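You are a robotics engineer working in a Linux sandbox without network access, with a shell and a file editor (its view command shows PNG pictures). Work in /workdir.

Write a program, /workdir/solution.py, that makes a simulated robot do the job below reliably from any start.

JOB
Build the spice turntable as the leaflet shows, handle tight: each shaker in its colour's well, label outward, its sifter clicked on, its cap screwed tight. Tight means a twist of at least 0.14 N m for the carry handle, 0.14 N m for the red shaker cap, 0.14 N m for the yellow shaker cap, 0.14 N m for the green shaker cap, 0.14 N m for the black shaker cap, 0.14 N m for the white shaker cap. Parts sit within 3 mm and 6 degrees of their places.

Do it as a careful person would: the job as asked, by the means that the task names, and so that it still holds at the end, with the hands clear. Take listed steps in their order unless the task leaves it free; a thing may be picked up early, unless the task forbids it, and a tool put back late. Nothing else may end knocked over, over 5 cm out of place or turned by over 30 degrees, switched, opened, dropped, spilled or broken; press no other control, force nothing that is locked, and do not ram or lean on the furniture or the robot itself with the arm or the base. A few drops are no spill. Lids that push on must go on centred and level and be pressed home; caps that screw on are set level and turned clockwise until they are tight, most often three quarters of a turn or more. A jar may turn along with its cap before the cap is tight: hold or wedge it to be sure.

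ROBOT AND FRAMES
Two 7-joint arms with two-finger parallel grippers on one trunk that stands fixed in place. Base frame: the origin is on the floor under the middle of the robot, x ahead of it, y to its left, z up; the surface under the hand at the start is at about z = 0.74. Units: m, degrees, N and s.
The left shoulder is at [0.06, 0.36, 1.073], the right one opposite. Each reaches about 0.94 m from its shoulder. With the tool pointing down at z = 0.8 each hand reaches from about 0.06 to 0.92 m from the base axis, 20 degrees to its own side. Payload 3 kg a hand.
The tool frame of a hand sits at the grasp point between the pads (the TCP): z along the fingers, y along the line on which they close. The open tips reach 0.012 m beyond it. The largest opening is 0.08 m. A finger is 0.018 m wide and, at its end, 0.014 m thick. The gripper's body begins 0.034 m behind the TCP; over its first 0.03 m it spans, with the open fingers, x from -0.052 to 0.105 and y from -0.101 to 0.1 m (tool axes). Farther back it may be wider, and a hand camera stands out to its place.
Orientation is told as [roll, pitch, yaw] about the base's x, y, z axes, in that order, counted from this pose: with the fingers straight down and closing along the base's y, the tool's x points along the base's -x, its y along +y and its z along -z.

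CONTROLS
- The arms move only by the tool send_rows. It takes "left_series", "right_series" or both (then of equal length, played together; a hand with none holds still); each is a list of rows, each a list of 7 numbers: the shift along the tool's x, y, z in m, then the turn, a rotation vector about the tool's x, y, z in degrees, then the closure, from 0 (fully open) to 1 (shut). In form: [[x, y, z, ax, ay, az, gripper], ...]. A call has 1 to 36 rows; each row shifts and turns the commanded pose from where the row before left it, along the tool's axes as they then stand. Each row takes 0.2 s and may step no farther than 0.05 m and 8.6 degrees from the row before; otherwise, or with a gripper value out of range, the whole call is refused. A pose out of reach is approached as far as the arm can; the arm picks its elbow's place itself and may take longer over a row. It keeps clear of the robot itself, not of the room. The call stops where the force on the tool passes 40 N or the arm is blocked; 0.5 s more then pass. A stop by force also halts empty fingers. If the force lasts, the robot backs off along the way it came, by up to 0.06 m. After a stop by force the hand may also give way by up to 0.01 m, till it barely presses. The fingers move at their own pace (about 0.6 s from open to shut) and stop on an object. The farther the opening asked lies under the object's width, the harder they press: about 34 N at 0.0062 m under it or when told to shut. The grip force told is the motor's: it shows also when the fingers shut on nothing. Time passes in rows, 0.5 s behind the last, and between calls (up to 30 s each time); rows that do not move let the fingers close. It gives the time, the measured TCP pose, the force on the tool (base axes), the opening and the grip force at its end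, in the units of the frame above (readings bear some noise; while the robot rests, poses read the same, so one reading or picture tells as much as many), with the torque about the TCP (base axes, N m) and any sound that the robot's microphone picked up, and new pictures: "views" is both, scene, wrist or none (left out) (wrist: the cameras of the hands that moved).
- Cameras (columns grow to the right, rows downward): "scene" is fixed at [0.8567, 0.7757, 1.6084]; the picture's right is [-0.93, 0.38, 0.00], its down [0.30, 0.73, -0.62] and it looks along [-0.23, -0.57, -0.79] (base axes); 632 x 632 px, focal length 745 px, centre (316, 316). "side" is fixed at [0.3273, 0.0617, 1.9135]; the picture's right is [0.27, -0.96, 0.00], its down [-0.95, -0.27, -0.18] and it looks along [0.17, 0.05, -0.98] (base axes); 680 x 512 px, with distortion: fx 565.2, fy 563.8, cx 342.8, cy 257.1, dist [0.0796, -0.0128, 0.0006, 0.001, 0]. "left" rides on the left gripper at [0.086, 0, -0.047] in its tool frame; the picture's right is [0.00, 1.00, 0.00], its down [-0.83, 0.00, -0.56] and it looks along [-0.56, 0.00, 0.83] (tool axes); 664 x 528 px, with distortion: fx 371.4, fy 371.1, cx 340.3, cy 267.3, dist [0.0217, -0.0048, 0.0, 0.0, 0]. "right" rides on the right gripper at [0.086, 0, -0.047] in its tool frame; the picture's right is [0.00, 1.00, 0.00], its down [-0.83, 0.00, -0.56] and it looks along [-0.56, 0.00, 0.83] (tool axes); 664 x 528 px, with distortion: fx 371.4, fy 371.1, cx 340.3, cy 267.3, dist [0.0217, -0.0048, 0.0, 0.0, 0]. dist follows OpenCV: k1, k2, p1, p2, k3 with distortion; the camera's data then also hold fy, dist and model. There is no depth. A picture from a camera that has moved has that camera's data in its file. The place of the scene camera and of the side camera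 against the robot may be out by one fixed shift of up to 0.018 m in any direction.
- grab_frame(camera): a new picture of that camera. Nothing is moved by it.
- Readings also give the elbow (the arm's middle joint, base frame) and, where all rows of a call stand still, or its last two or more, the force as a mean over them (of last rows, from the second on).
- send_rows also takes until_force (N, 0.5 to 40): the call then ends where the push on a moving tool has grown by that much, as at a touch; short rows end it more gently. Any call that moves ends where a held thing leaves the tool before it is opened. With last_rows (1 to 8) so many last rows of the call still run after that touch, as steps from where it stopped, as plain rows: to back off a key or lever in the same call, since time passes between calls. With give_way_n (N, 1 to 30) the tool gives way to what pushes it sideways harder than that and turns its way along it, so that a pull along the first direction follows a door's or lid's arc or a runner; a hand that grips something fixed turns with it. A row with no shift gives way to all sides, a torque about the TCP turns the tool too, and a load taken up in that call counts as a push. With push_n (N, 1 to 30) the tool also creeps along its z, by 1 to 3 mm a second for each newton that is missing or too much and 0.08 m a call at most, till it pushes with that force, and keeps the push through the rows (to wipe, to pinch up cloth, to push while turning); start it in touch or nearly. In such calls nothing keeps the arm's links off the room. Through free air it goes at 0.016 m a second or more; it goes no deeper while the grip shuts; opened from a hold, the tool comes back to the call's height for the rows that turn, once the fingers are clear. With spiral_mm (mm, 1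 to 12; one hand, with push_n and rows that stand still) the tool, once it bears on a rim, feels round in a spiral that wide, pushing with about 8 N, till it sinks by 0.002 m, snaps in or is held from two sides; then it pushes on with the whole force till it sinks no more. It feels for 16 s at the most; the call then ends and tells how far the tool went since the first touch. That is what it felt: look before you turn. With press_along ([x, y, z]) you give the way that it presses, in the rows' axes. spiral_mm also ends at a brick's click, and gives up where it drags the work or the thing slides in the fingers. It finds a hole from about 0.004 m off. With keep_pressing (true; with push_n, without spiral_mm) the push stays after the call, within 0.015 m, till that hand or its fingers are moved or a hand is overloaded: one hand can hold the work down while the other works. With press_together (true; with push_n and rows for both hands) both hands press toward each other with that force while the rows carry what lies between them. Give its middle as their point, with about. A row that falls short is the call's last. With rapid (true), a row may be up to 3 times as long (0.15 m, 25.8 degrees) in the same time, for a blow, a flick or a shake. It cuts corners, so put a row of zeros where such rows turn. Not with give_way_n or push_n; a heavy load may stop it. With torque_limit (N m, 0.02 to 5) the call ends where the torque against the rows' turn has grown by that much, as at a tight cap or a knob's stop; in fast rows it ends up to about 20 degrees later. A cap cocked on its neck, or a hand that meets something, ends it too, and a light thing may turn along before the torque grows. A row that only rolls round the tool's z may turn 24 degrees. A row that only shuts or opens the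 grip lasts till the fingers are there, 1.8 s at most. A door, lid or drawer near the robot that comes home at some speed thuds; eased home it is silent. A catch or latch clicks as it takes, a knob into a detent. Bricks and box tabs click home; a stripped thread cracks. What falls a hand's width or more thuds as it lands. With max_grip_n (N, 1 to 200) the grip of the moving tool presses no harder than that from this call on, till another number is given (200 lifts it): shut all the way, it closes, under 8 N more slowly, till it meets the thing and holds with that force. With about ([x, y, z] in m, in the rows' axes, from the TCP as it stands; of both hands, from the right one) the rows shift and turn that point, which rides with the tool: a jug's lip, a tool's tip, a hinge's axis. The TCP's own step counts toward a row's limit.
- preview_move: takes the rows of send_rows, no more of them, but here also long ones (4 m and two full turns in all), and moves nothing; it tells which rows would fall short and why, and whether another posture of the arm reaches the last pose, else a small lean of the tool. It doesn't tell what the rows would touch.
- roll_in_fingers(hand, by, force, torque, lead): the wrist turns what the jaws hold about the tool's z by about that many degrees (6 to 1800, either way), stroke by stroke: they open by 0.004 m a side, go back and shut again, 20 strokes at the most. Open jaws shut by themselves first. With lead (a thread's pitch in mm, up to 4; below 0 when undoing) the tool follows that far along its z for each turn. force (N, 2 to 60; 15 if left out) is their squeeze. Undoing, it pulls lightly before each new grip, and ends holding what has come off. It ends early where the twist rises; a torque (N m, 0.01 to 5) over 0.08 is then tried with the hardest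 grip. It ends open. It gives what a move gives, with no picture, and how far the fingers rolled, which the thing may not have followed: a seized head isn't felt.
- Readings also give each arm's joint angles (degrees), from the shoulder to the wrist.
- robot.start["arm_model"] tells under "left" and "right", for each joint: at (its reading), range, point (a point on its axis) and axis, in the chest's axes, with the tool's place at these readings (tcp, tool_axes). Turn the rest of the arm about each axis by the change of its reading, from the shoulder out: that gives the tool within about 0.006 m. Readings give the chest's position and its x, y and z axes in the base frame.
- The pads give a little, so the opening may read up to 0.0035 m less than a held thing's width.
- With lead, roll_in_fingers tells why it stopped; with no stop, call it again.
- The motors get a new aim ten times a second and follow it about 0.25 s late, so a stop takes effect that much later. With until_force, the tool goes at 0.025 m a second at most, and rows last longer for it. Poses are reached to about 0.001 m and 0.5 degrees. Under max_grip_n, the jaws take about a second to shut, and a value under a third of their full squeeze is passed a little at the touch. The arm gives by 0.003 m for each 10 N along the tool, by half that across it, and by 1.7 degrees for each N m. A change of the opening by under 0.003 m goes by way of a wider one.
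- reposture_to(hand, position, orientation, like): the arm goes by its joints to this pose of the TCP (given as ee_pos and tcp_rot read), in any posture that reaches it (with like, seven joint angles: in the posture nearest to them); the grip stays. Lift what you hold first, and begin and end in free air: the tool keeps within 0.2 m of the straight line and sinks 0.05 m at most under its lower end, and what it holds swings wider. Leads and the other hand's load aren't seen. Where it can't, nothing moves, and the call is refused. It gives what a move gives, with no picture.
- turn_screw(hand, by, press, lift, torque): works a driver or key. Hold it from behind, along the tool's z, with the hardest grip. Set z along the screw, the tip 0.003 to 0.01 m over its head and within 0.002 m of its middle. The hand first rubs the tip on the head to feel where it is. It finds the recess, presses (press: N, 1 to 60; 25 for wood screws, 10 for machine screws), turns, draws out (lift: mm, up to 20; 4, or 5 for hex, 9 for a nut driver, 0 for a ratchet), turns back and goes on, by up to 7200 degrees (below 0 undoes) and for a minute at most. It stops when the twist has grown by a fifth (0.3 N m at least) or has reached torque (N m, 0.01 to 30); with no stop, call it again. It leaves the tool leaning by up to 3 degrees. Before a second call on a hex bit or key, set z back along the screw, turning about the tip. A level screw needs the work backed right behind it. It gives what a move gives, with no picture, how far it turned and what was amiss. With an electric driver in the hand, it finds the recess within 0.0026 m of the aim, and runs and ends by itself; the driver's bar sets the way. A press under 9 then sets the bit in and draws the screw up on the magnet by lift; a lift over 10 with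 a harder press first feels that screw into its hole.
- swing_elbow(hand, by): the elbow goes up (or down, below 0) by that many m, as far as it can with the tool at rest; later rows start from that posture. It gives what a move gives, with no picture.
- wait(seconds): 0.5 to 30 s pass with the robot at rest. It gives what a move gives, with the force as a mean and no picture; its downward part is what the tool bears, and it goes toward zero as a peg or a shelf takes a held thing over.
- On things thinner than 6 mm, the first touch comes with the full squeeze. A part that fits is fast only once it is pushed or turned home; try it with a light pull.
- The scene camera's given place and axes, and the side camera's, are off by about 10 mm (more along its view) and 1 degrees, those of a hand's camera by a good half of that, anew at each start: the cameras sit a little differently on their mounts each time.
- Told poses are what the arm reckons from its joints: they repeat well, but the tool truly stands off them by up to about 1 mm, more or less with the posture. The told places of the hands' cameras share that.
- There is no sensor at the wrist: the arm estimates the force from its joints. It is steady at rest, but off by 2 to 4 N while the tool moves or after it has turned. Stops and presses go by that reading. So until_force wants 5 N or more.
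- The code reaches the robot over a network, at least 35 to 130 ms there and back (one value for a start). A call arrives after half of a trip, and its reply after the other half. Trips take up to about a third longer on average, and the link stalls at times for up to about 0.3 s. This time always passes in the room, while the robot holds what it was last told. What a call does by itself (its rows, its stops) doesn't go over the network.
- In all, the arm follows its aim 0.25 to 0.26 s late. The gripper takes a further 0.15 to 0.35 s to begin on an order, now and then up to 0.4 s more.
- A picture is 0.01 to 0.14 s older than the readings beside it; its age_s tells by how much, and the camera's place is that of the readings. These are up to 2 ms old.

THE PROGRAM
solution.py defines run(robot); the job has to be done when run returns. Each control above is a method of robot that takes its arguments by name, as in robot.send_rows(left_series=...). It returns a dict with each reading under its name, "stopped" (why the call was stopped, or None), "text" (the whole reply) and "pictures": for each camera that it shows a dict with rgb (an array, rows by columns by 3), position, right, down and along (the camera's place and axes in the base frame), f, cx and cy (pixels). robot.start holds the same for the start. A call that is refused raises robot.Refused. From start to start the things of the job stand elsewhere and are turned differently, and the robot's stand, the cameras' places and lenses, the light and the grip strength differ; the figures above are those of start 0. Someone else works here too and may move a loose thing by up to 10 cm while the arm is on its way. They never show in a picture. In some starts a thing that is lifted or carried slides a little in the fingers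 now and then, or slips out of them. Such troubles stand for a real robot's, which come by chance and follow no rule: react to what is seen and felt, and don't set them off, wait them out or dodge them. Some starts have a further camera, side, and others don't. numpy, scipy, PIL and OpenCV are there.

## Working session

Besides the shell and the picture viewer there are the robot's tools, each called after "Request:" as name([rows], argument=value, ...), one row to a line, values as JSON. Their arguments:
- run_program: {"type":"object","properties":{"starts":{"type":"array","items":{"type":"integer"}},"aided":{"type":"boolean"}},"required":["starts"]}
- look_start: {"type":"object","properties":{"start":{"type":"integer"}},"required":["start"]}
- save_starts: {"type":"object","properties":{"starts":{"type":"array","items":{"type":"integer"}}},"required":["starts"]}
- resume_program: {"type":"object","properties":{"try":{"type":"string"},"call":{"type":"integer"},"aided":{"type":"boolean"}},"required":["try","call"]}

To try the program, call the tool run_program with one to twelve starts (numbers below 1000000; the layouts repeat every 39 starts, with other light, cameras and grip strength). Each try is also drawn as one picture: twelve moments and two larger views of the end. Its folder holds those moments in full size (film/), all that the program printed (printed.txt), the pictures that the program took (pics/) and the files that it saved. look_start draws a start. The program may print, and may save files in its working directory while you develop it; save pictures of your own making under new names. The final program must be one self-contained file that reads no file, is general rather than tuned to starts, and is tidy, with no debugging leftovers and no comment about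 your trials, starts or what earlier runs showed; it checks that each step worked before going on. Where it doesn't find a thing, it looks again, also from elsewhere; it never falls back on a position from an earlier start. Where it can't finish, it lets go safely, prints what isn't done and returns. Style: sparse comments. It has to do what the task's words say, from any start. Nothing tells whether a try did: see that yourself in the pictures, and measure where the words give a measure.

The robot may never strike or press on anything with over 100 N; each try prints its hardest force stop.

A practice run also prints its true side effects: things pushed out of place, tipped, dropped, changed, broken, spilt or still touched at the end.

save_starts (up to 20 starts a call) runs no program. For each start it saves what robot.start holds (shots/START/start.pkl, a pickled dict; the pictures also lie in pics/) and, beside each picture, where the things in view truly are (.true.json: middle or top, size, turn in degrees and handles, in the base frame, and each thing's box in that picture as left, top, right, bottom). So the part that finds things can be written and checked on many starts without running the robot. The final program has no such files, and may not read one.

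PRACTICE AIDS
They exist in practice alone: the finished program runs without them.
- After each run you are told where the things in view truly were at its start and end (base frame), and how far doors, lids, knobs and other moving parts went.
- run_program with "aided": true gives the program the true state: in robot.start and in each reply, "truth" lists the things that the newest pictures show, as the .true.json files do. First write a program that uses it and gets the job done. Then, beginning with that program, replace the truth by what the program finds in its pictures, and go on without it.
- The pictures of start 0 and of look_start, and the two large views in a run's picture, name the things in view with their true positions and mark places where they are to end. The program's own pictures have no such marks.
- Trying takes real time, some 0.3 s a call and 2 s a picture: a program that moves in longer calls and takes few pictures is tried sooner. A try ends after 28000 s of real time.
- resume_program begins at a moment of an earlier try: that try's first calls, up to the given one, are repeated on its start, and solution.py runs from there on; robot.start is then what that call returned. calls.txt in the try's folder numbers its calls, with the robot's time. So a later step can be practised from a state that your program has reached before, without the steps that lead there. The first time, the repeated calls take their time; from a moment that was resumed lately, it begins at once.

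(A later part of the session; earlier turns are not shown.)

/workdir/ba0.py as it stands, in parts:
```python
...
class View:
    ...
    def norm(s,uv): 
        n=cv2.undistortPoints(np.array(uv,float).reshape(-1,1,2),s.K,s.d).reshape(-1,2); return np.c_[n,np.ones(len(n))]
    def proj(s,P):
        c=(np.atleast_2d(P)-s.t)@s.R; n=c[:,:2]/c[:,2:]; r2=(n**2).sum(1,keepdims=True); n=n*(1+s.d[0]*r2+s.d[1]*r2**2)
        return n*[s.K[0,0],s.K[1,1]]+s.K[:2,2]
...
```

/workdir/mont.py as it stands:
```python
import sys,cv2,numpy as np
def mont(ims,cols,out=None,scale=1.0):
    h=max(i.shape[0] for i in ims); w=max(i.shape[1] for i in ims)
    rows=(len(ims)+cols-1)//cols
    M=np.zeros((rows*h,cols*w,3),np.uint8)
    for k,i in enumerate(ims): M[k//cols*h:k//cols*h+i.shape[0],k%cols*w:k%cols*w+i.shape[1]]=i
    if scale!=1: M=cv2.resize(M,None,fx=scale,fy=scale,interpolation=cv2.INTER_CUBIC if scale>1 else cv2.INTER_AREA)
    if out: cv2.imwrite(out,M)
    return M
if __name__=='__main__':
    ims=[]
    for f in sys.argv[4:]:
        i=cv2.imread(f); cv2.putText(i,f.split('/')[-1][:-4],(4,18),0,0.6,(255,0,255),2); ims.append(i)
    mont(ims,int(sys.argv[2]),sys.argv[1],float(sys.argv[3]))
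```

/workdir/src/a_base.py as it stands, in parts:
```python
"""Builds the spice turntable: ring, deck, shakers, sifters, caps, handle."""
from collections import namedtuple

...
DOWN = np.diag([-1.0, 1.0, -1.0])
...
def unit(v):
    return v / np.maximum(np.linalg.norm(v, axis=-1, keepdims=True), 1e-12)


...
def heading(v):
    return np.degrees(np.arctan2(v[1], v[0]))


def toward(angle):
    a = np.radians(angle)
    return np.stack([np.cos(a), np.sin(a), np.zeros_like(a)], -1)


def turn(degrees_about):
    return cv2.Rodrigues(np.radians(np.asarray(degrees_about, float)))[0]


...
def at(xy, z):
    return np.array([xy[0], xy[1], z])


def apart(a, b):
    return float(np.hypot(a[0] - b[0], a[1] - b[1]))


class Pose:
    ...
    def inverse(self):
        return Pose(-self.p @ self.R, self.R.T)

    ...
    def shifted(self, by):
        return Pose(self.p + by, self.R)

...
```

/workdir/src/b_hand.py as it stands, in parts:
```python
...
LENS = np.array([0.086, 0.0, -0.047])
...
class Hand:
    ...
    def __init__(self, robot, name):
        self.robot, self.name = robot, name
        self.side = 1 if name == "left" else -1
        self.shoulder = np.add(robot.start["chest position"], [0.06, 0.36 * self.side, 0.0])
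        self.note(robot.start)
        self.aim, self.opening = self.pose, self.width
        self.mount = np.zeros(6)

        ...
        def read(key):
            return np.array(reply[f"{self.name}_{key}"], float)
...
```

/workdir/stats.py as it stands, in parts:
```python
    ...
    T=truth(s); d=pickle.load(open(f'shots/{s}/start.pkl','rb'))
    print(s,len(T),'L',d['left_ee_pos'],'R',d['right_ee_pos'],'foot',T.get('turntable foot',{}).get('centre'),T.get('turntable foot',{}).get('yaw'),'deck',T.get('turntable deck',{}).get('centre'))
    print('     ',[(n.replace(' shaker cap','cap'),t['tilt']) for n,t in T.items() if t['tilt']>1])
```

View /workdir/v/cl.png

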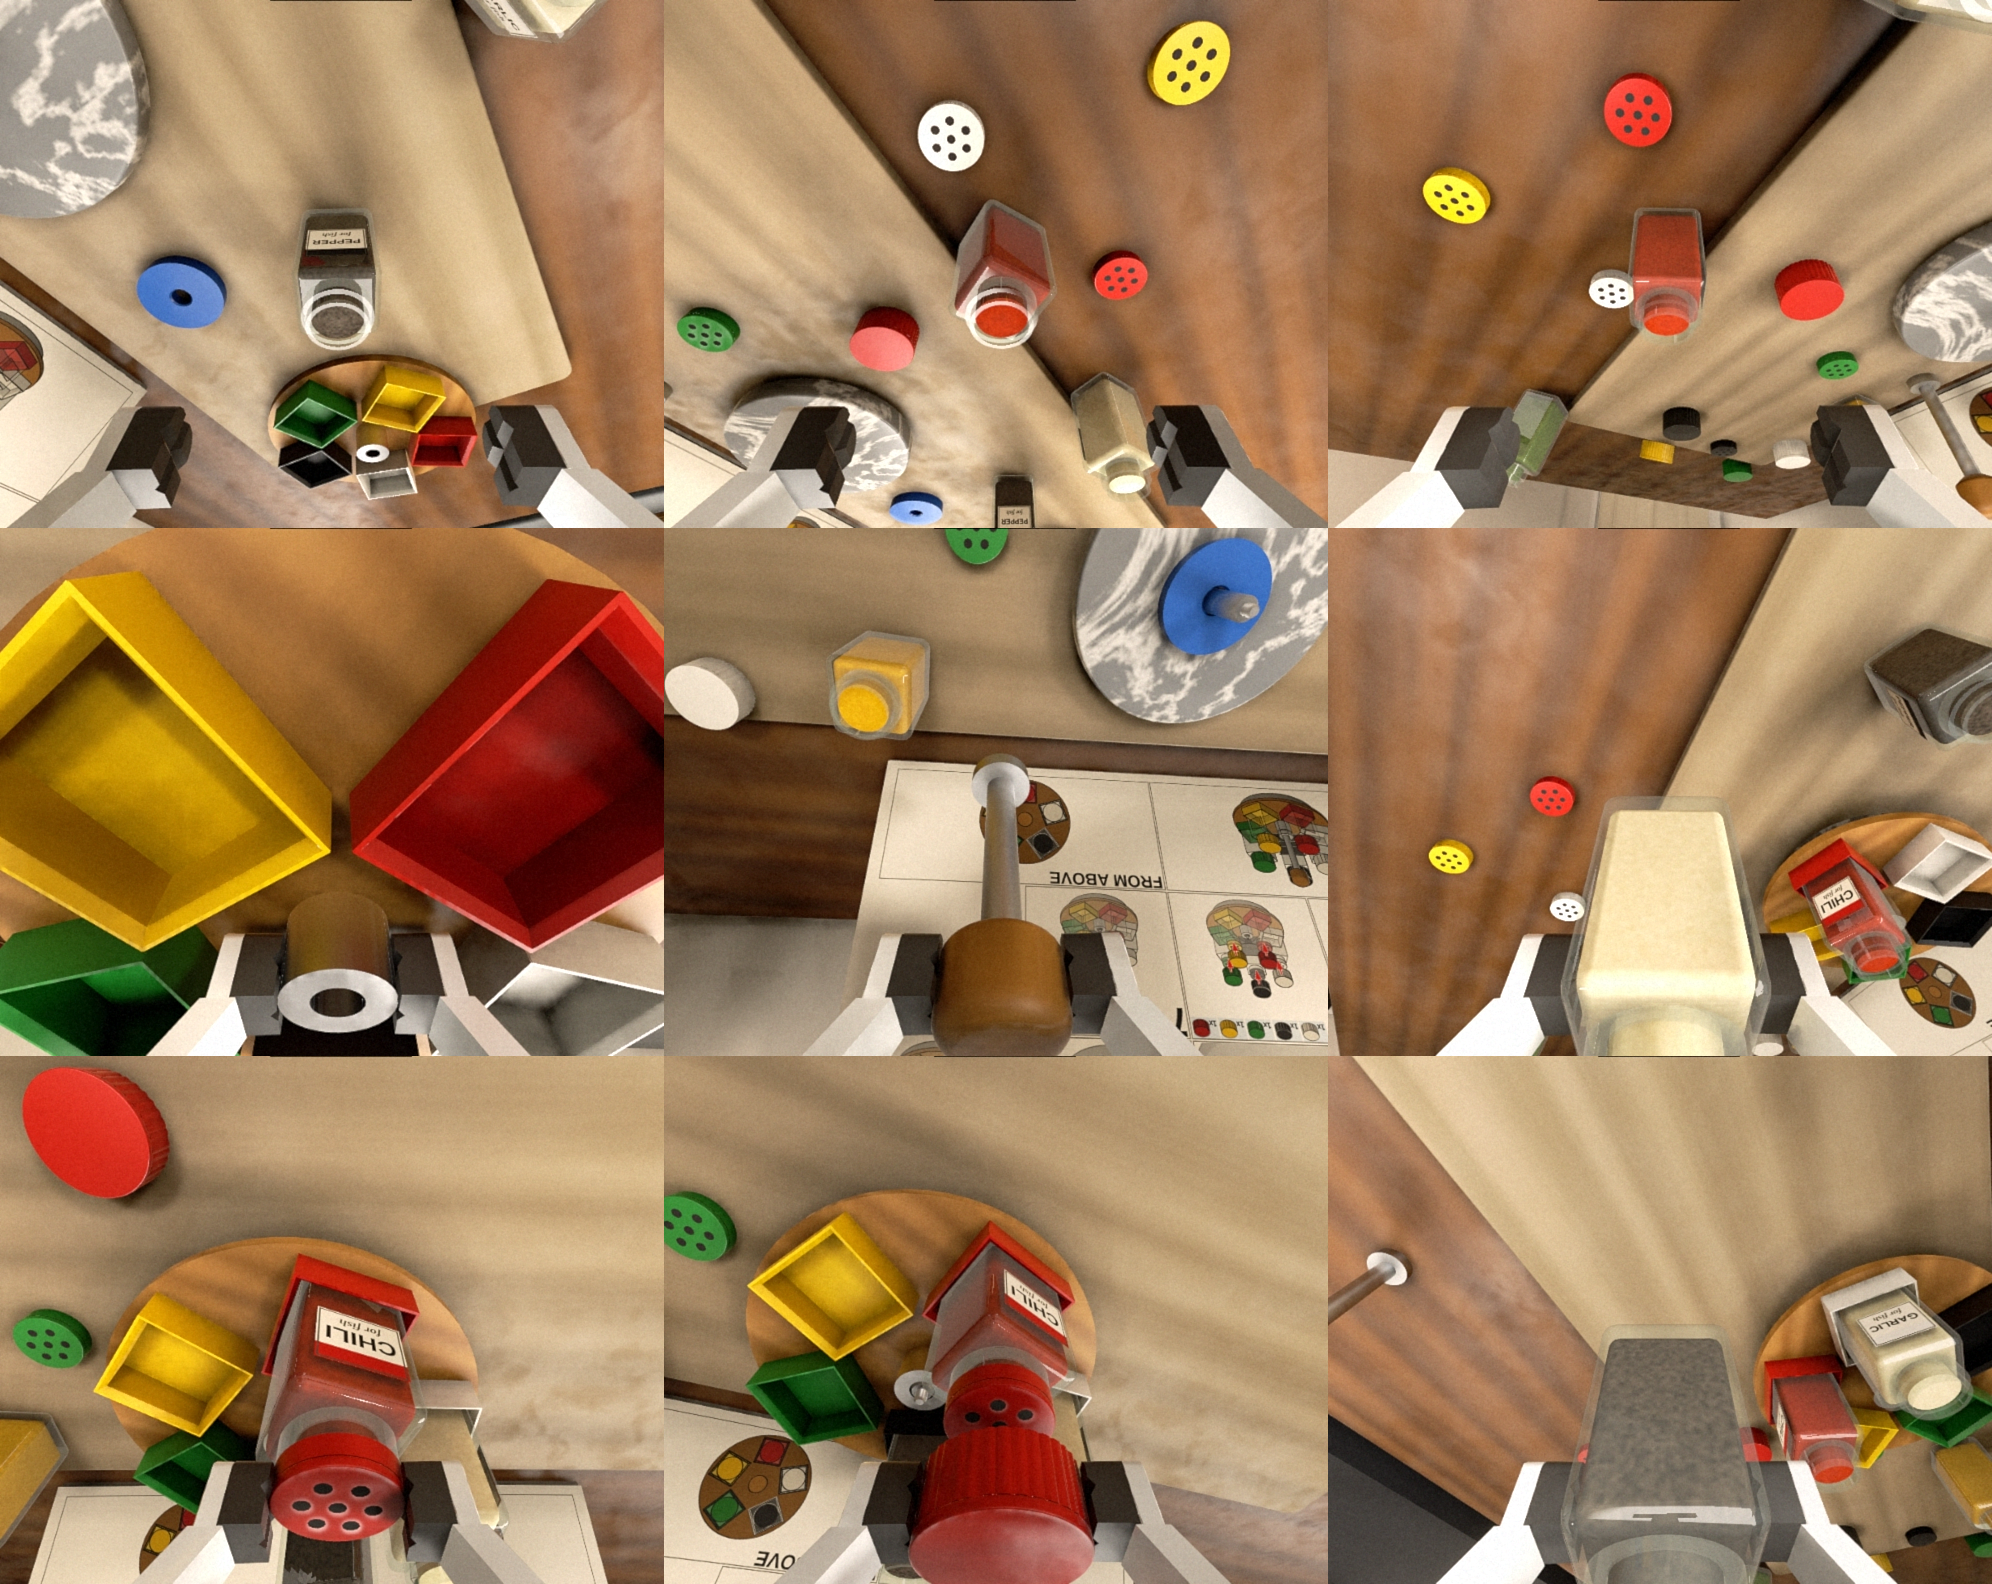

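```bash
cd /workdir && cat > src/c_shapes.py <<'E'
# ---------------------------------------------------------------- shapes

class Solid:
    """A drum (half: its radius) or a block (half: two half widths), sized in mm."""

    def __init__(self, half, low, high, bevel=0.0, place=Pose(), opaque=True):
        self.round, self.opaque, self.bevel = np.isscalar(half), opaque, bevel / 1000
        self.half = np.append(np.broadcast_to(half, 2), (high - low) / 2) / 1000
        self.place = place @ Pose(Z * (low + high) / 2000)

    def distance(self, points):
        local = self.place.into(points)
        out = np.abs(local) - self.half
        if self.round:
            out = np.stack([np.hypot(local[:, 0], local[:, 1]) - self.half[0], out[:, 2]], 1)
        return np.linalg.norm(np.maximum(out, 0), axis=1) + np.minimum(out.max(1), 0)

    def hides(self, points, eye):
        start = self.place.into(points)
        ray = self.place.into(eye) - start + 1e-9
        half = self.half - 0.0002 - self.bevel / 2
        ends = np.sort([(-half - start) / ray, (half - start) / ray], axis=0)
        enter, leave = np.maximum(ends[0].max(1), 0), np.minimum(ends[1].min(1), 1)
        if self.round:
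            start, ray = start[:, :2], ray[:, :2]
            length = (ray ** 2).sum(1)
            nearest = -(start * ray).sum(1) / length
            chord = np.sqrt(np.maximum(nearest ** 2 - ((start ** 2).sum(1) - half[0] ** 2) / length, 0))
            enter, leave = np.maximum(enter, nearest - chord), np.minimum(leave, nearest + chord)
        return enter < leave

    @cached_property
    def creases(self):
        """Points on the edges, with the normals of the two faces that meet there."""
        core, found = self.half - self.bevel, []
        faces = (Z, -Z) if self.half[2] else (Z,)
        if self.round:
            out = toward(180 * spread(np.pi * self.half[0], 60))
            found = [(out * core + face * core, out, face) for face in faces]
        else:
            pairs = list(product((X, Y, -X, -Y), faces))
            pairs += list(product((X, -X), (Y, -Y))) if self.half[2] else []
            for a, b in pairs:
                run = np.abs(np.cross(a, b)) * core
                found.append(((a + b) * core + np.outer(spread(run.sum(), 30), run), a, b))
        return np.concatenate([np.broadcast_arrays(*edge) for edge in found], 1)

    def outline(self, eye):
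        eye = self.place.into(eye)
        points, a, b = self.creases
        along, sight = np.cross(a, b), eye - points
        facing = ((a * sight).sum(1) > 0).astype(int) + ((b * sight).sum(1) > 0)
        shown = facing == 1 if self.bevel else facing > 0
        if not self.half[2]:
            shown = sight[:, 2] > 0
        out = unit(np.cross(along, sight))
        points = points + self.bevel * out * np.sign((out * (a + b)).sum(1, keepdims=True))
        points, along = points[shown], along[shown]
        if self.round and self.half[2] and apart(eye, Z) > 1.5 * self.half[0]:
            graze = np.degrees(np.arccos(self.half[0] / apart(eye, Z)))
            rise = self.half[2] - self.bevel
            for side in (-graze, graze):
                line = toward(heading(eye) + side) * self.half[0] + np.outer(spread(rise, 30), Z * rise)
                points, along = np.vstack([points, line]), np.vstack([along, 0 * line + Z])
        return self.place.out(points), along @ self.place.R.T

    def skin(self, spacing):
        axes = [np.linspace(-1, 1, int(2 * half / spacing) + 2) for half in self.half]
        grid = np.array(list(product(*axes)))
        grid = grid[np.abs(grid).max(1) == 1]
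        if self.round:
            grid[:, :2] = unit(grid[:, :2]) * np.abs(grid[:, :2]).max(1, keepdims=True)
        return self.place.out(grid * self.half)


def spread(half_length, most):
    count = int(np.clip(half_length / 0.0017, 2, most))
    return (np.arange(count) + 0.5) * 2 / count - 1


class Shape:
    """Solids about the z axis, with the origin in the middle of the underside."""

    def __init__(self, *solids, period=0):
        self.solids, self.period = solids, period
        self.bodies = [solid for solid in solids if solid.half[2]]
        corners = np.vstack([solid.skin(1.0) for solid in solids])
        self.height = corners[:, 2].max()
        self.radius = np.hypot(corners[:, 0], corners[:, 1]).max()

    @cached_property
    def skin(self):
        return np.vstack([body.skin(max(0.005, body.half.max() / 6)) for body in self.bodies])

    def distance(self, points):
        return np.min([body.distance(points) for body in self.bodies], axis=0)

    def hides(self, points, eye):
        return np.any([body.hides(points, eye) for body in self.bodies if body.opaque], axis=0)

    def outline(self, eye):
        points, along = np.concatenate([solid.outline(eye) for solid in self.solids], 1)
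        shown = ~self.hides(points, eye)
        return points[shown], along[shown]


TABLE = 0.74
COLOURS = ("red", "yellow", "green", "black", "white")
WELLS = {colour: Pose(toward(72.0 * i) * 0.062, turn(Z * 72 * i)) for i, colour in enumerate(COLOURS)}
SHAPES = {
    "board": Shape(Solid((150, 380), 0, 12), period=180),
    "foot": Shape(Solid(75, 0, 18), Solid(6, 18, 57), Solid(2.75, 57, 63)),
    "ring": Shape(Solid(28, 0, 9), Solid(6.5, 9, 9)),
    "deck": Shape(Solid(90, 0, 5), Solid(14, 5, 28), Solid(6.3, 28, 28),
                  *(Solid((25, 25), 5, 25.5, place=well) for well in WELLS.values()), period=72),
    "shaker": Shape(Solid((21, 21), 0, 66, 4, opaque=False), Solid(16, 66, 82, opaque=False),
                    Solid((18.5, 18.5), 4, 63, 3), Solid(12, 63, 79), period=90),
    "sifter": Shape(Solid(17, 0, 9), Solid(2.2, 9, 9)),
    "cap": Shape(Solid(21, 0, 20)),
    "handle": Shape(Solid(13, 0, 8), Solid(6, 8, 86), Solid(16, 86, 112, 6)),
}


class Thing:
    def __init__(self, kind, pose, colour=None):
        self.kind, self.shape, self.pose, self.colour = kind, SHAPES[kind], pose, colour

    @property
    def name(self):
        return f"{self.colour} {self.kind}" if self.colour else self.kind

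    @property
    def middle(self):
        return self.pose.out(Z * self.shape.height / 2)

    @property
    def skin(self):
        return self.pose.out(self.shape.skin)

    def distance(self, points):
        return self.shape.distance(self.pose.into(points))

    def hides(self, points, eye):
        sight = unit(points.mean(0) - eye)
        off = np.linalg.norm(np.cross(self.middle - eye, sight))
        if off > np.hypot(self.shape.radius, self.shape.height / 2) + np.ptp(points, axis=0).max():
            return np.zeros(len(points), bool)
        return self.shape.hides(self.pose.into(points), self.pose.into(eye))


def fingers(opening):
    """Both fingers, in the tool's frame."""
    return Shape(*(Solid((9, half), low, high, place=Pose(Y * side * (opening / 2 + middle / 1000)))
                   for side in (-1, 1)
                   for middle, half, low, high in ((7, 7, -10, 12), (11, 9, -22, -10), (16, 11, -40, -22))))


E
cat > src/d_see.py <<'E'
# ---------------------------------------------------------------- seeing

class View:
    """A picture of a hand camera, freed of distortion."""

    def __init__(self, picture, hand):
        self.focal = np.array([picture["f"], picture.get("fy", picture["f"])])
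        self.centre = np.array([picture["cx"], picture["cy"]])
        self.K = np.vstack([np.c_[np.diag(self.focal), self.centre], Z])
        self.rgb = cv2.undistort(picture["rgb"], self.K, np.array(picture.get("dist", [0] * 5), float))
        self.tone = np.log(cv2.GaussianBlur(self.rgb.astype(np.float32), (0, 0), 0.7) + 25)
        axes = np.array([picture["right"], picture["down"], picture["along"]]).T
        self.told = Pose(picture["position"], Rotation.from_matrix(axes).as_matrix())
        self.hand, self.tool, self.fingers = hand, hand.pose, fingers(hand.width)

    @property
    def camera(self):
        return self.told @ self.hand.mount

    @property
    def finger_row(self):
        return int(self.project(self.tool.out(np.array([[0.012, 0, 0.015]])))[0, 1])

    def project(self, points):
        local = self.camera.into(points)
        return local[..., :2] / np.maximum(local[..., 2:], 1e-3) * self.focal + self.centre

    def shows(self, points, others=()):
        pixels, eye = self.project(points), self.camera.p
        shown = ((pixels > 8) & (pixels < np.subtract(self.rgb.shape[1::-1], 9))).all(1)
        if shown.any():
            shown &= ~self.fingers.hides(self.tool.into(points), self.tool.into(eye))
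            for other in others:
                shown &= ~other.hides(points, eye)
        return shown

    def sample(self, pixels):
        return cv2.remap(self.tone, pixels.astype(np.float32), None, cv2.INTER_CUBIC,
                         borderMode=cv2.BORDER_REPLICATE)

    def edges_near(self, points, along, reach):
        """For each point, the plane through the eye and the edge found beside it, and that edge's strength."""
        pixels = self.project(points)
        run = unit(self.project(points + 1e-4 * along) - pixels)
        across = run[:, ::-1] * (1, -1)
        steps = np.arange(-np.ceil(reach) - 1.5, np.ceil(reach) + 1.6, 0.5)
        line = pixels[:, None] + across[:, None] * steps[:, None]
        strips = [self.sample(line + k * run[:, None]) for k in (-1.5, 0, 1.5)]
        tone = sum(strips) / 3
        rise = np.linalg.norm(tone[:, 4:] - tone[:, :-4], axis=2)
        askew = np.linalg.norm(strips[2] - strips[0], axis=2)[:, 3:-3] / 1.5
        before, rise, after, steps = rise[:, :-2], rise[:, 1:-1], rise[:, 2:], steps[3:-3]
        clean = np.maximum(rise - askew, 0) * ((rise > before) & (rise >= after))
        best = (np.sqrt(clean) * np.exp(-(steps / reach) ** 2)).argmax(1)
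        pick = np.arange(len(best)), best
        offset = steps[best] + 0.25 * ((after - before) / np.maximum(2 * rise - before - after, 1e-3))[pick]
        rays = np.c_[(pixels + across * offset[:, None] - self.centre) / self.focal, np.ones(len(best))]
        planes = np.cross(rays, np.c_[run, np.zeros(len(best))]) @ self.camera.R.T
        depth = self.camera.into(points)[:, 2:]
        return planes * self.focal[0] / depth, clean[pick] ** 2 / (clean[pick] ** 2 + 0.06 ** 2)


def fit(thing, views, slack, others=(), reaches=(6, 4, 3, 2, 2), axes=np.eye(3)):
    """Moves the thing onto the edges in the views, and tells how well it matches, from 0 to 1.

    slack: how far it is expected to shift (mm) and turn (degrees) along and about the axes.
    """
    stiffness = np.diag(1 / np.r_[np.divide(slack[:3], 1000), np.radians(slack[3:])] ** 2)
    moved = np.zeros(6)
    views = [view for view in views if view.shows(thing.skin[::7]).mean() > 0.3]
    for reach in reaches:
        rows, misses, strengths = [], [], []
        for view in views:
            points, along = thing.shape.outline(thing.pose.into(view.camera.p))
            points, along = thing.pose.out(points), along @ thing.pose.R.T
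            shown = view.shows(points, others)
            if shown.any():
                points = points[shown]
                zoom = max(1.0, 0.2 / np.linalg.norm(thing.middle - view.camera.p))
                planes, strength = view.edges_near(points, along[shown], reach * zoom)
                rows.append(np.c_[planes @ axes, np.cross(points - thing.middle, planes) @ axes] / zoom)
                misses.append(((points - view.camera.p) * planes).sum(1) / zoom)
                strengths.append(strength)
        if sum(map(len, rows)) < 15:
            return 0.0
        rows, misses, strengths = np.vstack(rows), np.concatenate(misses), np.concatenate(strengths)
        weighted = rows.T * strengths / (1 + (3 * misses / reach) ** 2)
        step = -np.linalg.solve(weighted @ rows + stiffness, weighted @ misses + stiffness @ moved)
        moved += step
        thing.pose = Pose(thing.middle + axes @ step[:3], turn(np.degrees(axes @ step[3:]))) \
            @ thing.pose.shifted(-thing.middle)
    return float(np.mean(strengths * np.exp(-(misses / 1.3) ** 2)))


def calibrate(hands, views):
    """Finds how each camera truly sits on its hand, from points seen in several views."""
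    sift, matcher, marks, pairs = cv2.SIFT_create(900, contrastThreshold=0.02), cv2.BFMatcher(), [], []
    for view in views:
        grey = cv2.cvtColor(view.rgb[:view.finger_row - 25], cv2.COLOR_RGB2GRAY)
        spots, codes = sift.detectAndCompute(grey, None)
        if len(spots) > 10:
            rays = (np.array([spot.pt for spot in spots]) - view.centre) / view.focal
            marks.append((view, np.c_[rays, np.ones(len(rays))], codes))
    for (a, rays_a, codes_a), (b, rays_b, codes_b) in combinations(marks, 2):
        same = np.array([(best.queryIdx, best.trainIdx) for best, second in matcher.knnMatch(codes_a, codes_b, 2)
                         if best.distance < 0.7 * second.distance])
        if len(same) > 8 and np.linalg.norm(a.told.p - b.told.p) > 0.03:
            pairs.append((a, b, rays_a[same[:, 0]], rays_b[same[:, 1]]))

    def misses(offsets):
        for hand, offset in zip(hands, offsets.reshape(-1, 6)):
            hand.mount = Pose(offset[:3] * 0.01, turn(offset[3:]))
        found = [offsets]
        for a, b, rays_a, rays_b in pairs:
            between = a.camera.inverse() @ b.camera
            essential = np.cross(between.p, between.R.T).T
            lines_a, lines_b = rays_b @ essential.T, rays_a @ essential
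            scale = np.sqrt((lines_a[:, :2] ** 2 + lines_b[:, :2] ** 2).sum(1))
            found.append(a.focal[0] * (rays_a * lines_a).sum(1) / scale)
        return np.concatenate(found)

    offsets = np.zeros(6 * len(hands))
    for pixels in (6.0, 2.0, 0.5):
        offsets = least_squares(misses, offsets, loss="cauchy", f_scale=pixels, xtol=1e-3).x
    return int((np.abs(misses(offsets)) < 1).sum())


class Relief:
    """The edges that several views agree on, in level layers over a patch of the table."""

    CELL, RISE = 0.002, 0.004

    def __init__(self, views, low, high):
        self.views, self.low, self.layers = views, np.array(low), {}
        self.size = tuple(int(n) for n in np.subtract(high, low) / self.CELL)
        x, y = (self.low[i] + self.CELL * np.arange(self.size[i], dtype=np.float32) for i in (0, 1))
        self.weights = []
        for view in views:
            eye = view.camera.p
            slant = np.hypot(x - eye[0], y[:, None] - eye[1]) / (eye[2] - TABLE)
            self.weights.append(np.clip(2.2 - 1.7 * slant, 0, 1).astype(np.float32))

    def layer(self, level):
        """Edge directions as complex numbers with doubled angles."""
        if level not in self.layers:
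            total, count = 0, 0.3
            for view, weight in zip(self.views, self.weights):
                corner = at(self.low, TABLE + level * self.RISE) - view.camera.p
                warp = view.K @ view.camera.R.T @ np.c_[X * self.CELL, Y * self.CELL, corner]
                flat = cv2.warpPerspective(view.tone[:view.finger_row], warp, self.size, borderValue=(np.nan,) * 3,
                                           flags=cv2.WARP_INVERSE_MAP | cv2.INTER_LINEAR)
                dx, dy = cv2.Sobel(flat, -1, 1, 0), cv2.Sobel(flat, -1, 0, 1)
                xx, yy, xy = (cv2.transform(both, np.ones((1, 3))) for both in (dx * dx, dy * dy, dx * dy))
                grain = (xx - yy + 2j * xy) * (weight / (xx + yy + 0.6))
                seen = np.isfinite(xx + yy)
                total, count = total + np.where(seen, grain, 0), count + seen * weight
            self.layers[level] = total / count
        return self.layers[level]

    def match(self, shape, pose):
        """How well the shape, seen from above and shifted to each cell, lies on edges."""
        points, along = shape.outline(pose.into(Z * 100))
        points, along = pose.out(points), along @ pose.R.T
        cells = np.round((points - Z * TABLE) / (self.CELL, self.CELL, self.RISE)).astype(int)
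        skip = len(cells) // 70 + 1
        total = np.zeros(self.size[::-1], np.float32)
        for (i, j, level), run in zip(cells[::skip], along[::skip]):
            into, out_of = (tuple(slice(max(k, 0), min(k, 0) or None) for k in shift) for shift in ((-j, -i), (j, i)))
            total[into] -= (self.layer(level)[out_of] * np.complex64(complex(run[0], -run[1]) ** 2)).real
        return total / len(cells[::skip])

    def candidates(self, kind, stances, count):
        best, which = np.zeros(self.size[::-1], np.float32), np.zeros(self.size[::-1], int)
        for index, pose in enumerate(stances):
            score = self.match(SHAPES[kind], pose)
            which[score > best] = index
            best = np.maximum(best, score)
        peaks = np.argwhere((best == cv2.dilate(best, np.ones((9, 9)))) & (best > 0.1))
        for j, i in sorted(peaks, key=lambda peak: -best[tuple(peak)])[:count]:
            thing = Thing(kind, stances[which[j, i]].shifted(at(self.low + np.multiply((i, j), self.CELL), 0)))
            thing.coarse = best[j, i]
            yield thing


def stances(kind):
    """The ways in which a part can rest: upright, leaning on the board's edge, or lying."""
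    shape, floors = SHAPES[kind], (TABLE, TABLE + SHAPES["board"].height)
    yaws = np.arange(0, shape.period, 0.25 / shape.radius) if shape.period else [0]
    ways = [(turn(Z * yaw), floor) for yaw in yaws for floor in floors]
    leans = {"ring": [16], "sifter": [24, 37], "cap": [22], "shaker": [18]}.get(kind, [])
    ways += [(turn(Z * way) @ turn(Y * lean), TABLE) for lean in leans for way in range(0, 360, 45)]
    step = {"shaker": 10, "handle": 5}.get(kind)
    if step:
        ways += [(turn(Z * way) @ turn(Y * 90), floor) for way in range(0, 360, step) for floor in floors]
    return [Pose(at(-R[:, 2] * shape.height / 2, floor - (shape.skin @ R[2]).min()), R) for R, floor in ways]


E
sed -i 's/^from collections import namedtuple/from collections import namedtuple\nfrom functools import cached_property\nfrom itertools import combinations, product/' src/a_base.py
cat > dev.py <<'E'
import glob,pickle,time,sys,json,os
exec(''.join(open(f).read() for f in sorted(glob.glob('/workdir/src/[a-y]_*.py'))))
from mont import mont
np.set_printoptions(suppress=True,precision=4,linewidth=200)
class FH:
    def __init__(s,n): s.name=n; s.mount=Pose(); s.width=.08
CAM=Pose(LENS,np.array([[0,1,0],[-.827,0,-.562],[-.562,0,.827]]).T)
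def mkview(p,h,width=None):
    A=Rotation.from_matrix(np.array([p['right'],p['down'],p['along']]).T).as_matrix()
    h.pose=Pose(p['position'],A)@CAM.inverse(); h.width=width or p.get('width',.08); return View(p,h)
NAMES={'turntable foot':'foot','bearing ring':'ring','turntable deck':'deck','chili shaker':'red shaker','mustard shaker':'yellow shaker','dill shaker':'green shaker','pepper shaker':'black shaker','garlic shaker':'white shaker','carry handle':'handle'}
def nm(n): return NAMES.get(n,n.replace('shaker cap','cap'))
STARTS=(0,2,3,5,8,11,12,18)
def load(s,recal=False):
    S,T=pickle.load(open(f'runs/013_start{s}/survey.pkl','rb')); H={n:FH(n) for n in('left','right')}
    V=[mkview(p,H[p['hand']]) for p in S if p['hand'] in H]; f=f'v/cal{s}.pkl'
    if recal or not os.path.exists(f):
        t=time.time(); n=calibrate(list(H.values()),V); pickle.dump([(h.mount.p,h.mount.R) for h in H.values()],open(f,'wb'))
        print(s,n,round(time.time()-t,1),[(np.round(h.mount.p*1000,1),np.round(Rotation.from_matrix(h.mount.R).as_rotvec(degrees=True),2)) for h in H.values()])
    for h,m in zip(H.values(),pickle.load(open(f,'rb'))): h.mount=Pose(*m)
    return V,{nm(n):t for n,t in T.items()},H
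def crop(v,t,size=330,others=(),dots=True,zoom=1.3):
    P,A=t.shape.outline(t.pose.into(v.camera.p)); P=t.pose.out(P); sh=v.shows(P,others); u=v.proj(P) if 0 else v.project(P[sh] if sh.any() else P)
    c=(u.min(0)+u.max(0))/2; s=size/(np.ptp(u,axis=0).max()*zoom+1)
    im=cv2.warpAffine(v.rgb[...,::-1],np.array([[s,0,size/2-s*c[0]],[0,s,size/2-s*c[1]]]),(size,size),flags=cv2.INTER_CUBIC)
    if dots:
        for p in (u-c)*s+size/2: cv2.circle(im,(round(p[0]),round(p[1])),1,(255,255,0),-1)
    return im
E
cat > t1.py <<'E'
from dev import *
for s in STARTS: load(s,True)
V,T,H=load(8)
t0=time.time(); R=Relief(V,(.28,-.5),(1.0,.8))
for kind,n in (('foot',2),('deck',2),('ring',2),('handle',3),('shaker',9),('cap',9),('sifter',9)):
    st=stances(kind); C=list(R.candidates(kind,st,n)); print(kind,len(st),round(time.time()-t0,1),len(R.layers))
    for c in C:
        sc=fit(c,V,(5,5,5,8,8,8)); n,t=min(T.items(),key=lambda e:np.linalg.norm(e[1]['centre']-c.middle))
        print('  %.2f %.2f'%(c.coarse,sc),n,np.round((c.middle-t['centre'])*1000,1),round(c.pose.tilt,1),t['tilt'])
print(time.time()-t0)
E
python3 t1.py
```

```text
0 6002 3.3 [(array([-0.1, -4.2, -1.4]), array([-0.17,  0.52,  0.11])), (array([ -4.3,  -5.4, -12.5]), array([ 0.59, -0.44,  0.11]))]
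2 6469 2.4 [(array([-3.3, -2.4,  7.5]), array([-0.51, -0.26,  0.42])), (array([4.8, 5.1, 6.1]), array([ 0.03, -0.58,  0.33]))]
3 4290 2.9 [(array([ 2.6, -6.1,  1.5]), array([ 0.03, -0.09, -0.04])), (array([-0.3,  2.6, -7.1]), array([-0.12,  0.18, -0.04]))]
5 5800 2.5 [(array([-3.5,  1.1, -0.5]), array([-0.78, -0.03,  0.68])), (array([-6.2, -2. , -7. ]), array([ 0.09, -0.48, -0.23]))]
8 3458 5.4 [(array([-4.2, -4. ,  4.6]), array([ 0.69, -0.09,  0.45])), (array([-8.6, -4.6,  2.1]), array([ 0.12,  0.2 , -0.32]))]
11 5127 3.1 [(array([ 1.4, -2.8, -5.8]), array([-0.9 ,  0.82,  0.23])), (array([-0.4,  3.6, -7.5]), array([-0.67, -0.17, -0.13]))]
12 4911 3.5 [(array([3.2, 3.7, 1.1]), array([ 0.11, -0.42,  0.12])), (array([ 1.1,  7. , -0.9]), array([ 0.33, -0.14,  0.09]))]
18 5979 2.3 [(array([-1.7, -4.3,  4.8]), array([-0.43,  0.22, -0.08])), (array([ 6.2,  3.2, 10.4]), array([ 0.06,  0.34, -0.25]))]
foot 2 0.7 6
  0.59 0.63 foot [ 0.1 -0.3 -1.2] 0.2 0
  0.27 0.23 deck [-35.7  16.    7. ] 0.9 0
deck 54 2.6 14
  0.54 0.55 deck [-0.6  0.1  0.8] 0.9 0
  0.21 0.20 deck [-52.3   9.4  -0.3] 0.8 0
ring 10 3.0 14
  0.86 0.78 ring [-0.2 -0.2  0.8] 0.8 0
  0.53 0.21 yellow cap [ 5.   0.1 -5.4] 6.8 0
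handle 146 5.7 16
  0.38 0.59 red shaker [ 11.6 -89.2  -6.2] 87.9 90
  0.33 0.22 deck [-1.7 -1.7 31. ] 1.4 0
  0.33 0.12 yellow cap [ 2.9 -1.8 45.5] 0.8 0
shaker 102 8.4 25
  0.57 0.52 white shaker [ 0.2 -0.2  0.3] 0.6 0
  0.56 0.29 deck [ 0.5 53.7 28.5] 2.4 0
  0.53 0.42 yellow shaker [-0.2 -0.6 -0.7] 0.1 0
  0.45 0.46 red shaker [15.3 -0.4 -0.3] 90.4 90
  0.43 0.42 black shaker [-0.1 -0.7 -0. ] 0.5 0
  0.41 0.49 green shaker [-0.4 -0.3 -1.5] 0.1 0
  0.41 0.31 deck [-52.8  22.6  27.3] 1.3 0
  0.40 0.55 red shaker [-1.1  0.1 -0.5] 90.9 90
  0.32 0.26 deck [44.1 13.6 26.7] 0.8 0
cap 10 9.2 25
  0.86 0.69 yellow cap [ 0.7 -0.4  0.3] 2.4 0
  0.81 0.74 green sifter [-88.6 -79.5  18.3] 1.5 0
  0.80 0.73 red cap [ 0.3 -0.5 -0.1] 0.7 0
  0.75 0.69 green cap [ 0.2 -0.6 -0.6] 0.5 0
  0.73 0.26 yellow sifter [ 1.4 -1.8 -9.5] 7.1 0
  0.68 0.24 black sifter [-0.5  2.  -6.8] 8.6 0
  0.52 0.32 green sifter [-8.2 -0.9  2.8] 7.7 0
  0.47 0.30 deck [-45.1 -46.9 -16.1] 3.2 0
  0.47 0.34 white shaker [119.2 -58.8 -34.7] 12.1 0
sifter 18 9.7 25
  0.85 0.75 yellow sifter [ 0.4 -0.3  0.9] 1.4 0
  0.83 0.75 white shaker [121.1 -63.6 -34.7] 4.6 0
  0.78 0.76 green sifter [0.7 0.1 1.1] 1.8 0
  0.73 0.76 red sifter [-0.7 -0.3 -0.6] 1.0 0
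  0.65 0.62 black sifter [ 0.5 -0.4  0.6] 2.0 0
  0.45 0.28 deck [ 2.8  1.2 -9. ] 5.4 0
  0.37 0.26 deck [  3.9  21.2 -22.4] 10.0 0
  0.36 0.28 deck [-44.4 -41.3  -9.3] 7.0 0
  0.36 0.20 deck [ 2.2 10.6 -9.9] 7.9 0
10.030131101608276
```

```bash
cd /workdir && cat > t2.py <<'E'
from dev import *
h=FH('left'); c=np.load('cal0.npy'); h.mount=Pose(c[:3],turn(np.degrees(c[3:]))); print(c)
def vs(pat,w=None): return [mkview(pickle.load(open(f,'rb')),h,w) for f in sorted(glob.glob(f'runs/{pat}.pkl'))]
V0,T,H=load(0)
def th(n,T=T):
    t=T[n]; k=n.split()[-1]; return Thing(k,Pose(np.array(t['centre'])-Z*SHAPES[k].height/2,turn(Z*(t['yaw']-90))))
def tune(make,x,cases,steps=(1,.5,.25)):
    x=list(x)
    def score(x,keep=False):
        sh=make(*x); s=0
        for t,V,sl,ax in cases:
            u=Thing(t.kind,t.pose); u.shape=sh; s+=fit(u,V,sl,reaches=(5,3,2,2) if keep else (2,2),axes=ax)
            if keep: t.pose,t.shape=u.pose,sh
        return s/len(cases)
    for st in steps:
        score(x,True); b=score(x)
        for i in range(len(x)):
            for d in (st,-st):
                for _ in range(3):
                    y=list(x); y[i]+=d; s=score(y)
                    if s>b+.001: x,b=y,s
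                    else: break
        print(x,round(b,3))
    score(x,True); return x
I=np.eye(3); UP=(5,5,.02,.05,.05,5)
def held(pat,kind,up,w):
    v=vs(pat,w); return (Thing(kind,v[0].tool@Pose(Z*up,DOWN)),v,(1,.3,1,.3,1,.3),v[0].tool.R)
if __name__=='__main__':
    cases=[(th('black shaker'),vs('005*/shot*pepper'),UP,I),(th('red shaker'),vs('005*/shot*chili'),UP,I)]+[(th(c+' shaker'),V0[:10],UP,I) for c in('white','yellow')]
    cases+=[held('007*/shot_00%d*'%i,'shaker',.056,.042) for i in(1,3,5)]
    tune(lambda g,gh,gb,nr,nl,c,cl,ch,cb,dr,dh:Shape(Solid((g,g),0,gh,gb,opaque=False),Solid(nr,nl,82,opaque=False),Solid((c,c),cl,ch,cb),Solid(dr,ch,dh)),(21,66,4,16,66,18.5,4,63,3,12,79),cases)
    ims=[crop(v,t) for t,V,_,_ in cases[:2]+cases[4:] for v in V]
    mont(ims,5,'v/o.png')
E
time python3 t2.py
```

```text
[ 0.0001 -0.0028 -0.0027 -0.0001  0.008   0.0013]
[21, 67, 4, 17, 66, 18.5, 4, 64, 3, 12, 78] 0.633
[21, 67, 4, 16.5, 66.5, 18.5, 4.5, 64, 3, 12, 77.5] 0.645
[21, 67, 4, 16.75, 66.5, 18.5, 4.5, 64, 3, 12, 77.5] 0.651
real	0m8.682s
user	0m8.769s
sys	0m0.168s
```

View /workdir/v/o.png

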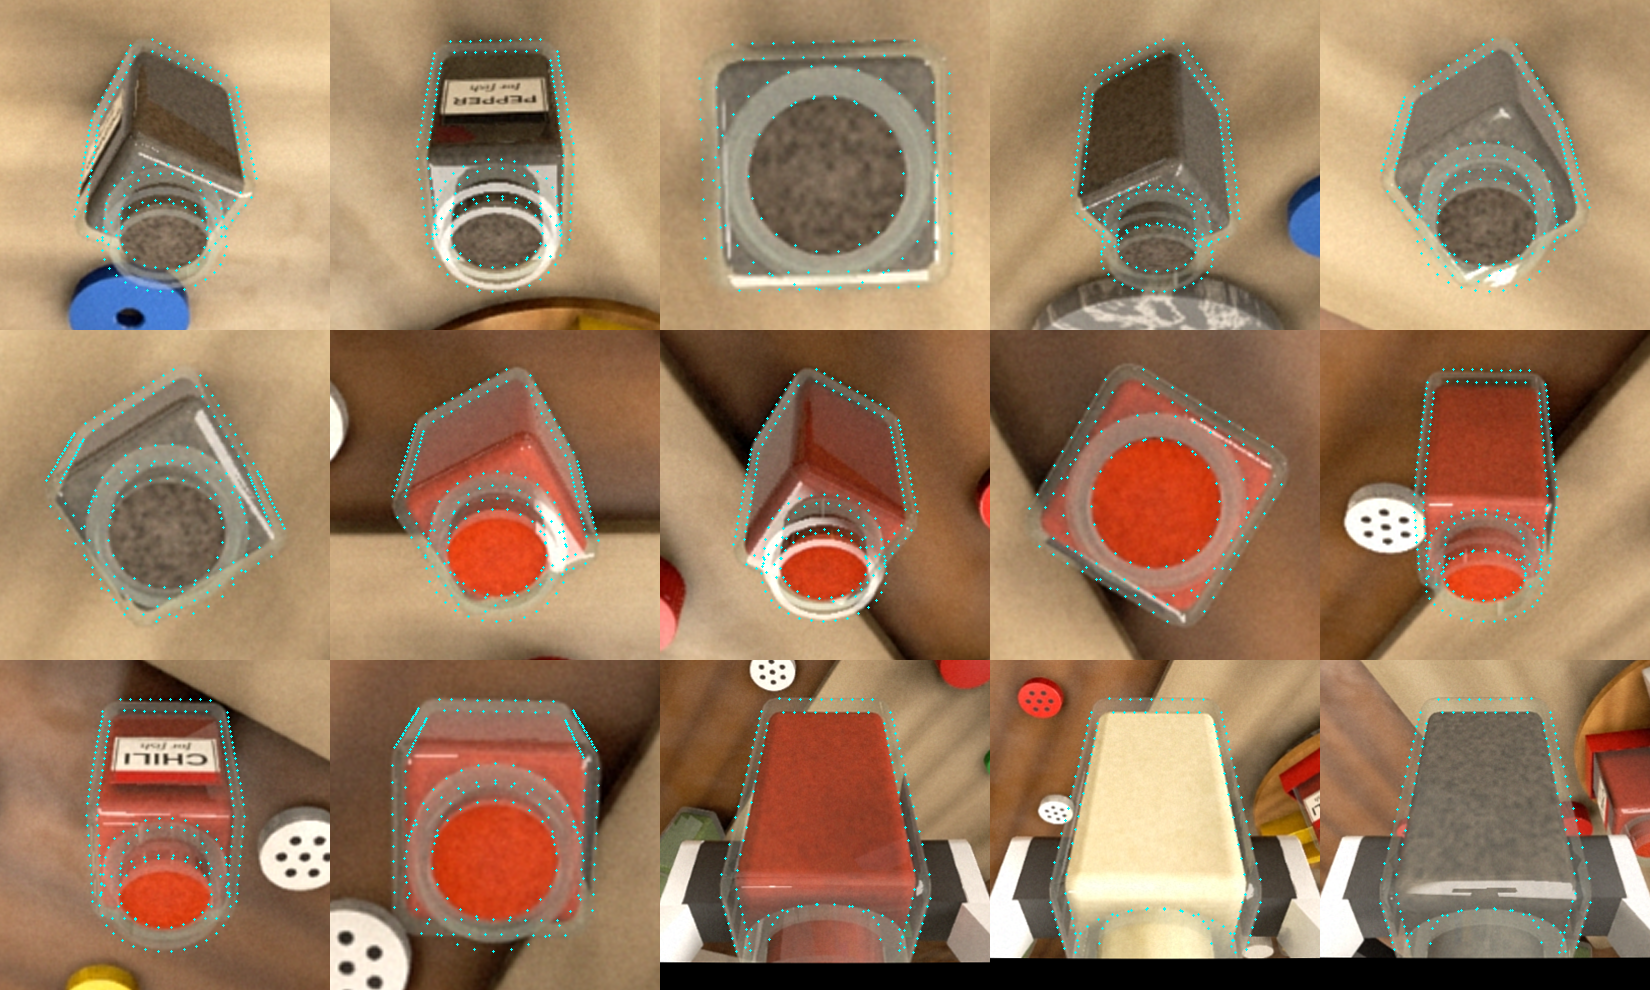

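```bash
cd /workdir && cat > t3.py <<'E'
from t2 import *
cases=[(th('black shaker'),vs('005*/shot*pepper'),UP,I),(th('red shaker'),vs('005*/shot*chili'),UP,I)]
hc=[held('007*/shot_00%d*'%i,'shaker',.056,.042) for i in(1,)]
tune(lambda g,gh,gb,nr,nl,nh,sr,c,cl,ch,cb,dr,dh:Shape(Solid((g,g),0,gh,gb,opaque=False),Solid(nr,nh,nh),Solid(sr,nl,nl),Solid((c,c),cl,ch,cb),Solid(dr,ch,dh)),(21,66,4,15,70,82,17.5,18.5,4,63,3,12,78),cases+hc)
ims=[crop(v,t) for t,V,_,_ in cases[:1] for v in V[:3]]+[crop(v,t) for t,V,_,_ in cases[1:] for v in V[1:3]]
W=vs('005*/shot*chili')
c=[(th(n+' sifter'),W+V0[:10],UP,I) for n in('red','white','yellow')]+[held('007*/shot_008*','sifter',.013,.033)]
tune(lambda r,h,hr:Shape(Solid(r,0,h),Solid(hr,h,h)),(17,9,2.2),c,(.5,.25,.125)); ims+=[crop(W[1],c[2][0]),crop(c[3][1][0],c[3][0])]; print(c[3][1][0].tool.into(c[3][0].pose.p))
c=[(th('red cap'),W+V0[:10],UP,I)]+[held('007*/shot_011*','cap',.014,.0414)]
tune(lambda r,h:Shape(Solid(r,0,h)),(21,20),c,(.5,.25,.125)); ims+=[crop(W[1],c[0][0]),crop(c[1][1][0],c[1][0])]; print(c[1][1][0].tool.into(c[1][0].pose.p))
W=vs('005*/shot*pepper'); c=[(th('ring'),W+V0[:10],UP,I)]
tune(lambda r,h,hr:Shape(Solid(r,0,h),Solid(hr,h,h)),(28,9,6.5),c,(.5,.25)); ims+=[crop(W[1],c[0][0])]
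W=vs('005*/shot*deck'); c=[(th('deck'),W,UP,I)]
tune(lambda r,l,h,hr,hh,b,w,wh,wi,wih:Shape(Solid(r,l,h),Solid(hr,h,hh),Solid(b,hh,hh),*(Solid((w,w),h,wh,place=p) for p in WELLS.values()),*(Solid((wi,wi),wih,wih,place=p) for p in WELLS.values())),(90,0,6,14,28,6.3,25,26,23.5,26),c,(.5,.25)); ims+=[crop(W[i],c[0][0]) for i in(0,3)]
W=vs('005*/shot*foot'); c=[(th('foot'),W,UP,I)]
tune(lambda r,l,h,pr,ph,sr,sh:Shape(Solid(r,l,h),Solid(pr,h,ph),Solid(sr,ph,sh)),(75,0,18,6,56,3,63),c,(.5,.25)); ims+=[crop(W[0],c[0][0])]
W=vs('005*/shot*handle'); t=list(Relief(V0,(.7,-.1),(.9,.2)).candidates('handle',stances('handle')[:2],1))[0]; c=[(t,W,UP,I),held('006*/shot_005*','handle',.101,.031)]
tune(lambda r,h,rr,kl,kr,kh,b:Shape(Solid(r,0,h),Solid(rr,h,kl),Solid(kr,kl,kh,b)),(13,8,6,86,16,112,6),c); ims+=[crop(W[0],t),crop(c[1][1][0],c[1][0])];print(c[1][1][0].tool.into(c[1][0].pose.p))
mont(ims,5,'v/o.png')
E
time python3 t3.py
```

```text
[ 0.0001 -0.0028 -0.0027 -0.0001  0.008   0.0013]
[21, 66, 4, 15, 69, 83, 17.5, 18.5, 4, 63, 3, 12, 78] 0.607
[21, 66.5, 4.5, 14.5, 69, 83, 17.5, 18.5, 3.5, 63, 4.0, 12, 78] 0.628
[21, 66.5, 4.75, 14.5, 69, 83, 17.25, 18.5, 3.5, 63, 4.0, 12, 78] 0.64Traceback (most recent call last):
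  File "/workdir/t3.py", line 7, in <module>
    c=[(th(n+' sifter'),W+V0[:10],UP,I) for n in('red','white','yellow')]+[held('007*/shot_008*','sifter',.013,.033)]
        ~~^^^^^^^^^^^^^
  File "/workdir/t2.py", line 6, in th
    t=T[n]; k=n.split()[-1]; return Thing(k,Pose(np.array(t['centre'])-Z*SHAPES[k].height/2,turn(Z*(t['yaw']-90))))
      ~^^^
KeyError: 'white sifter'

real	0m5.692s
user	0m5.785s
sys	0m0.187s
```

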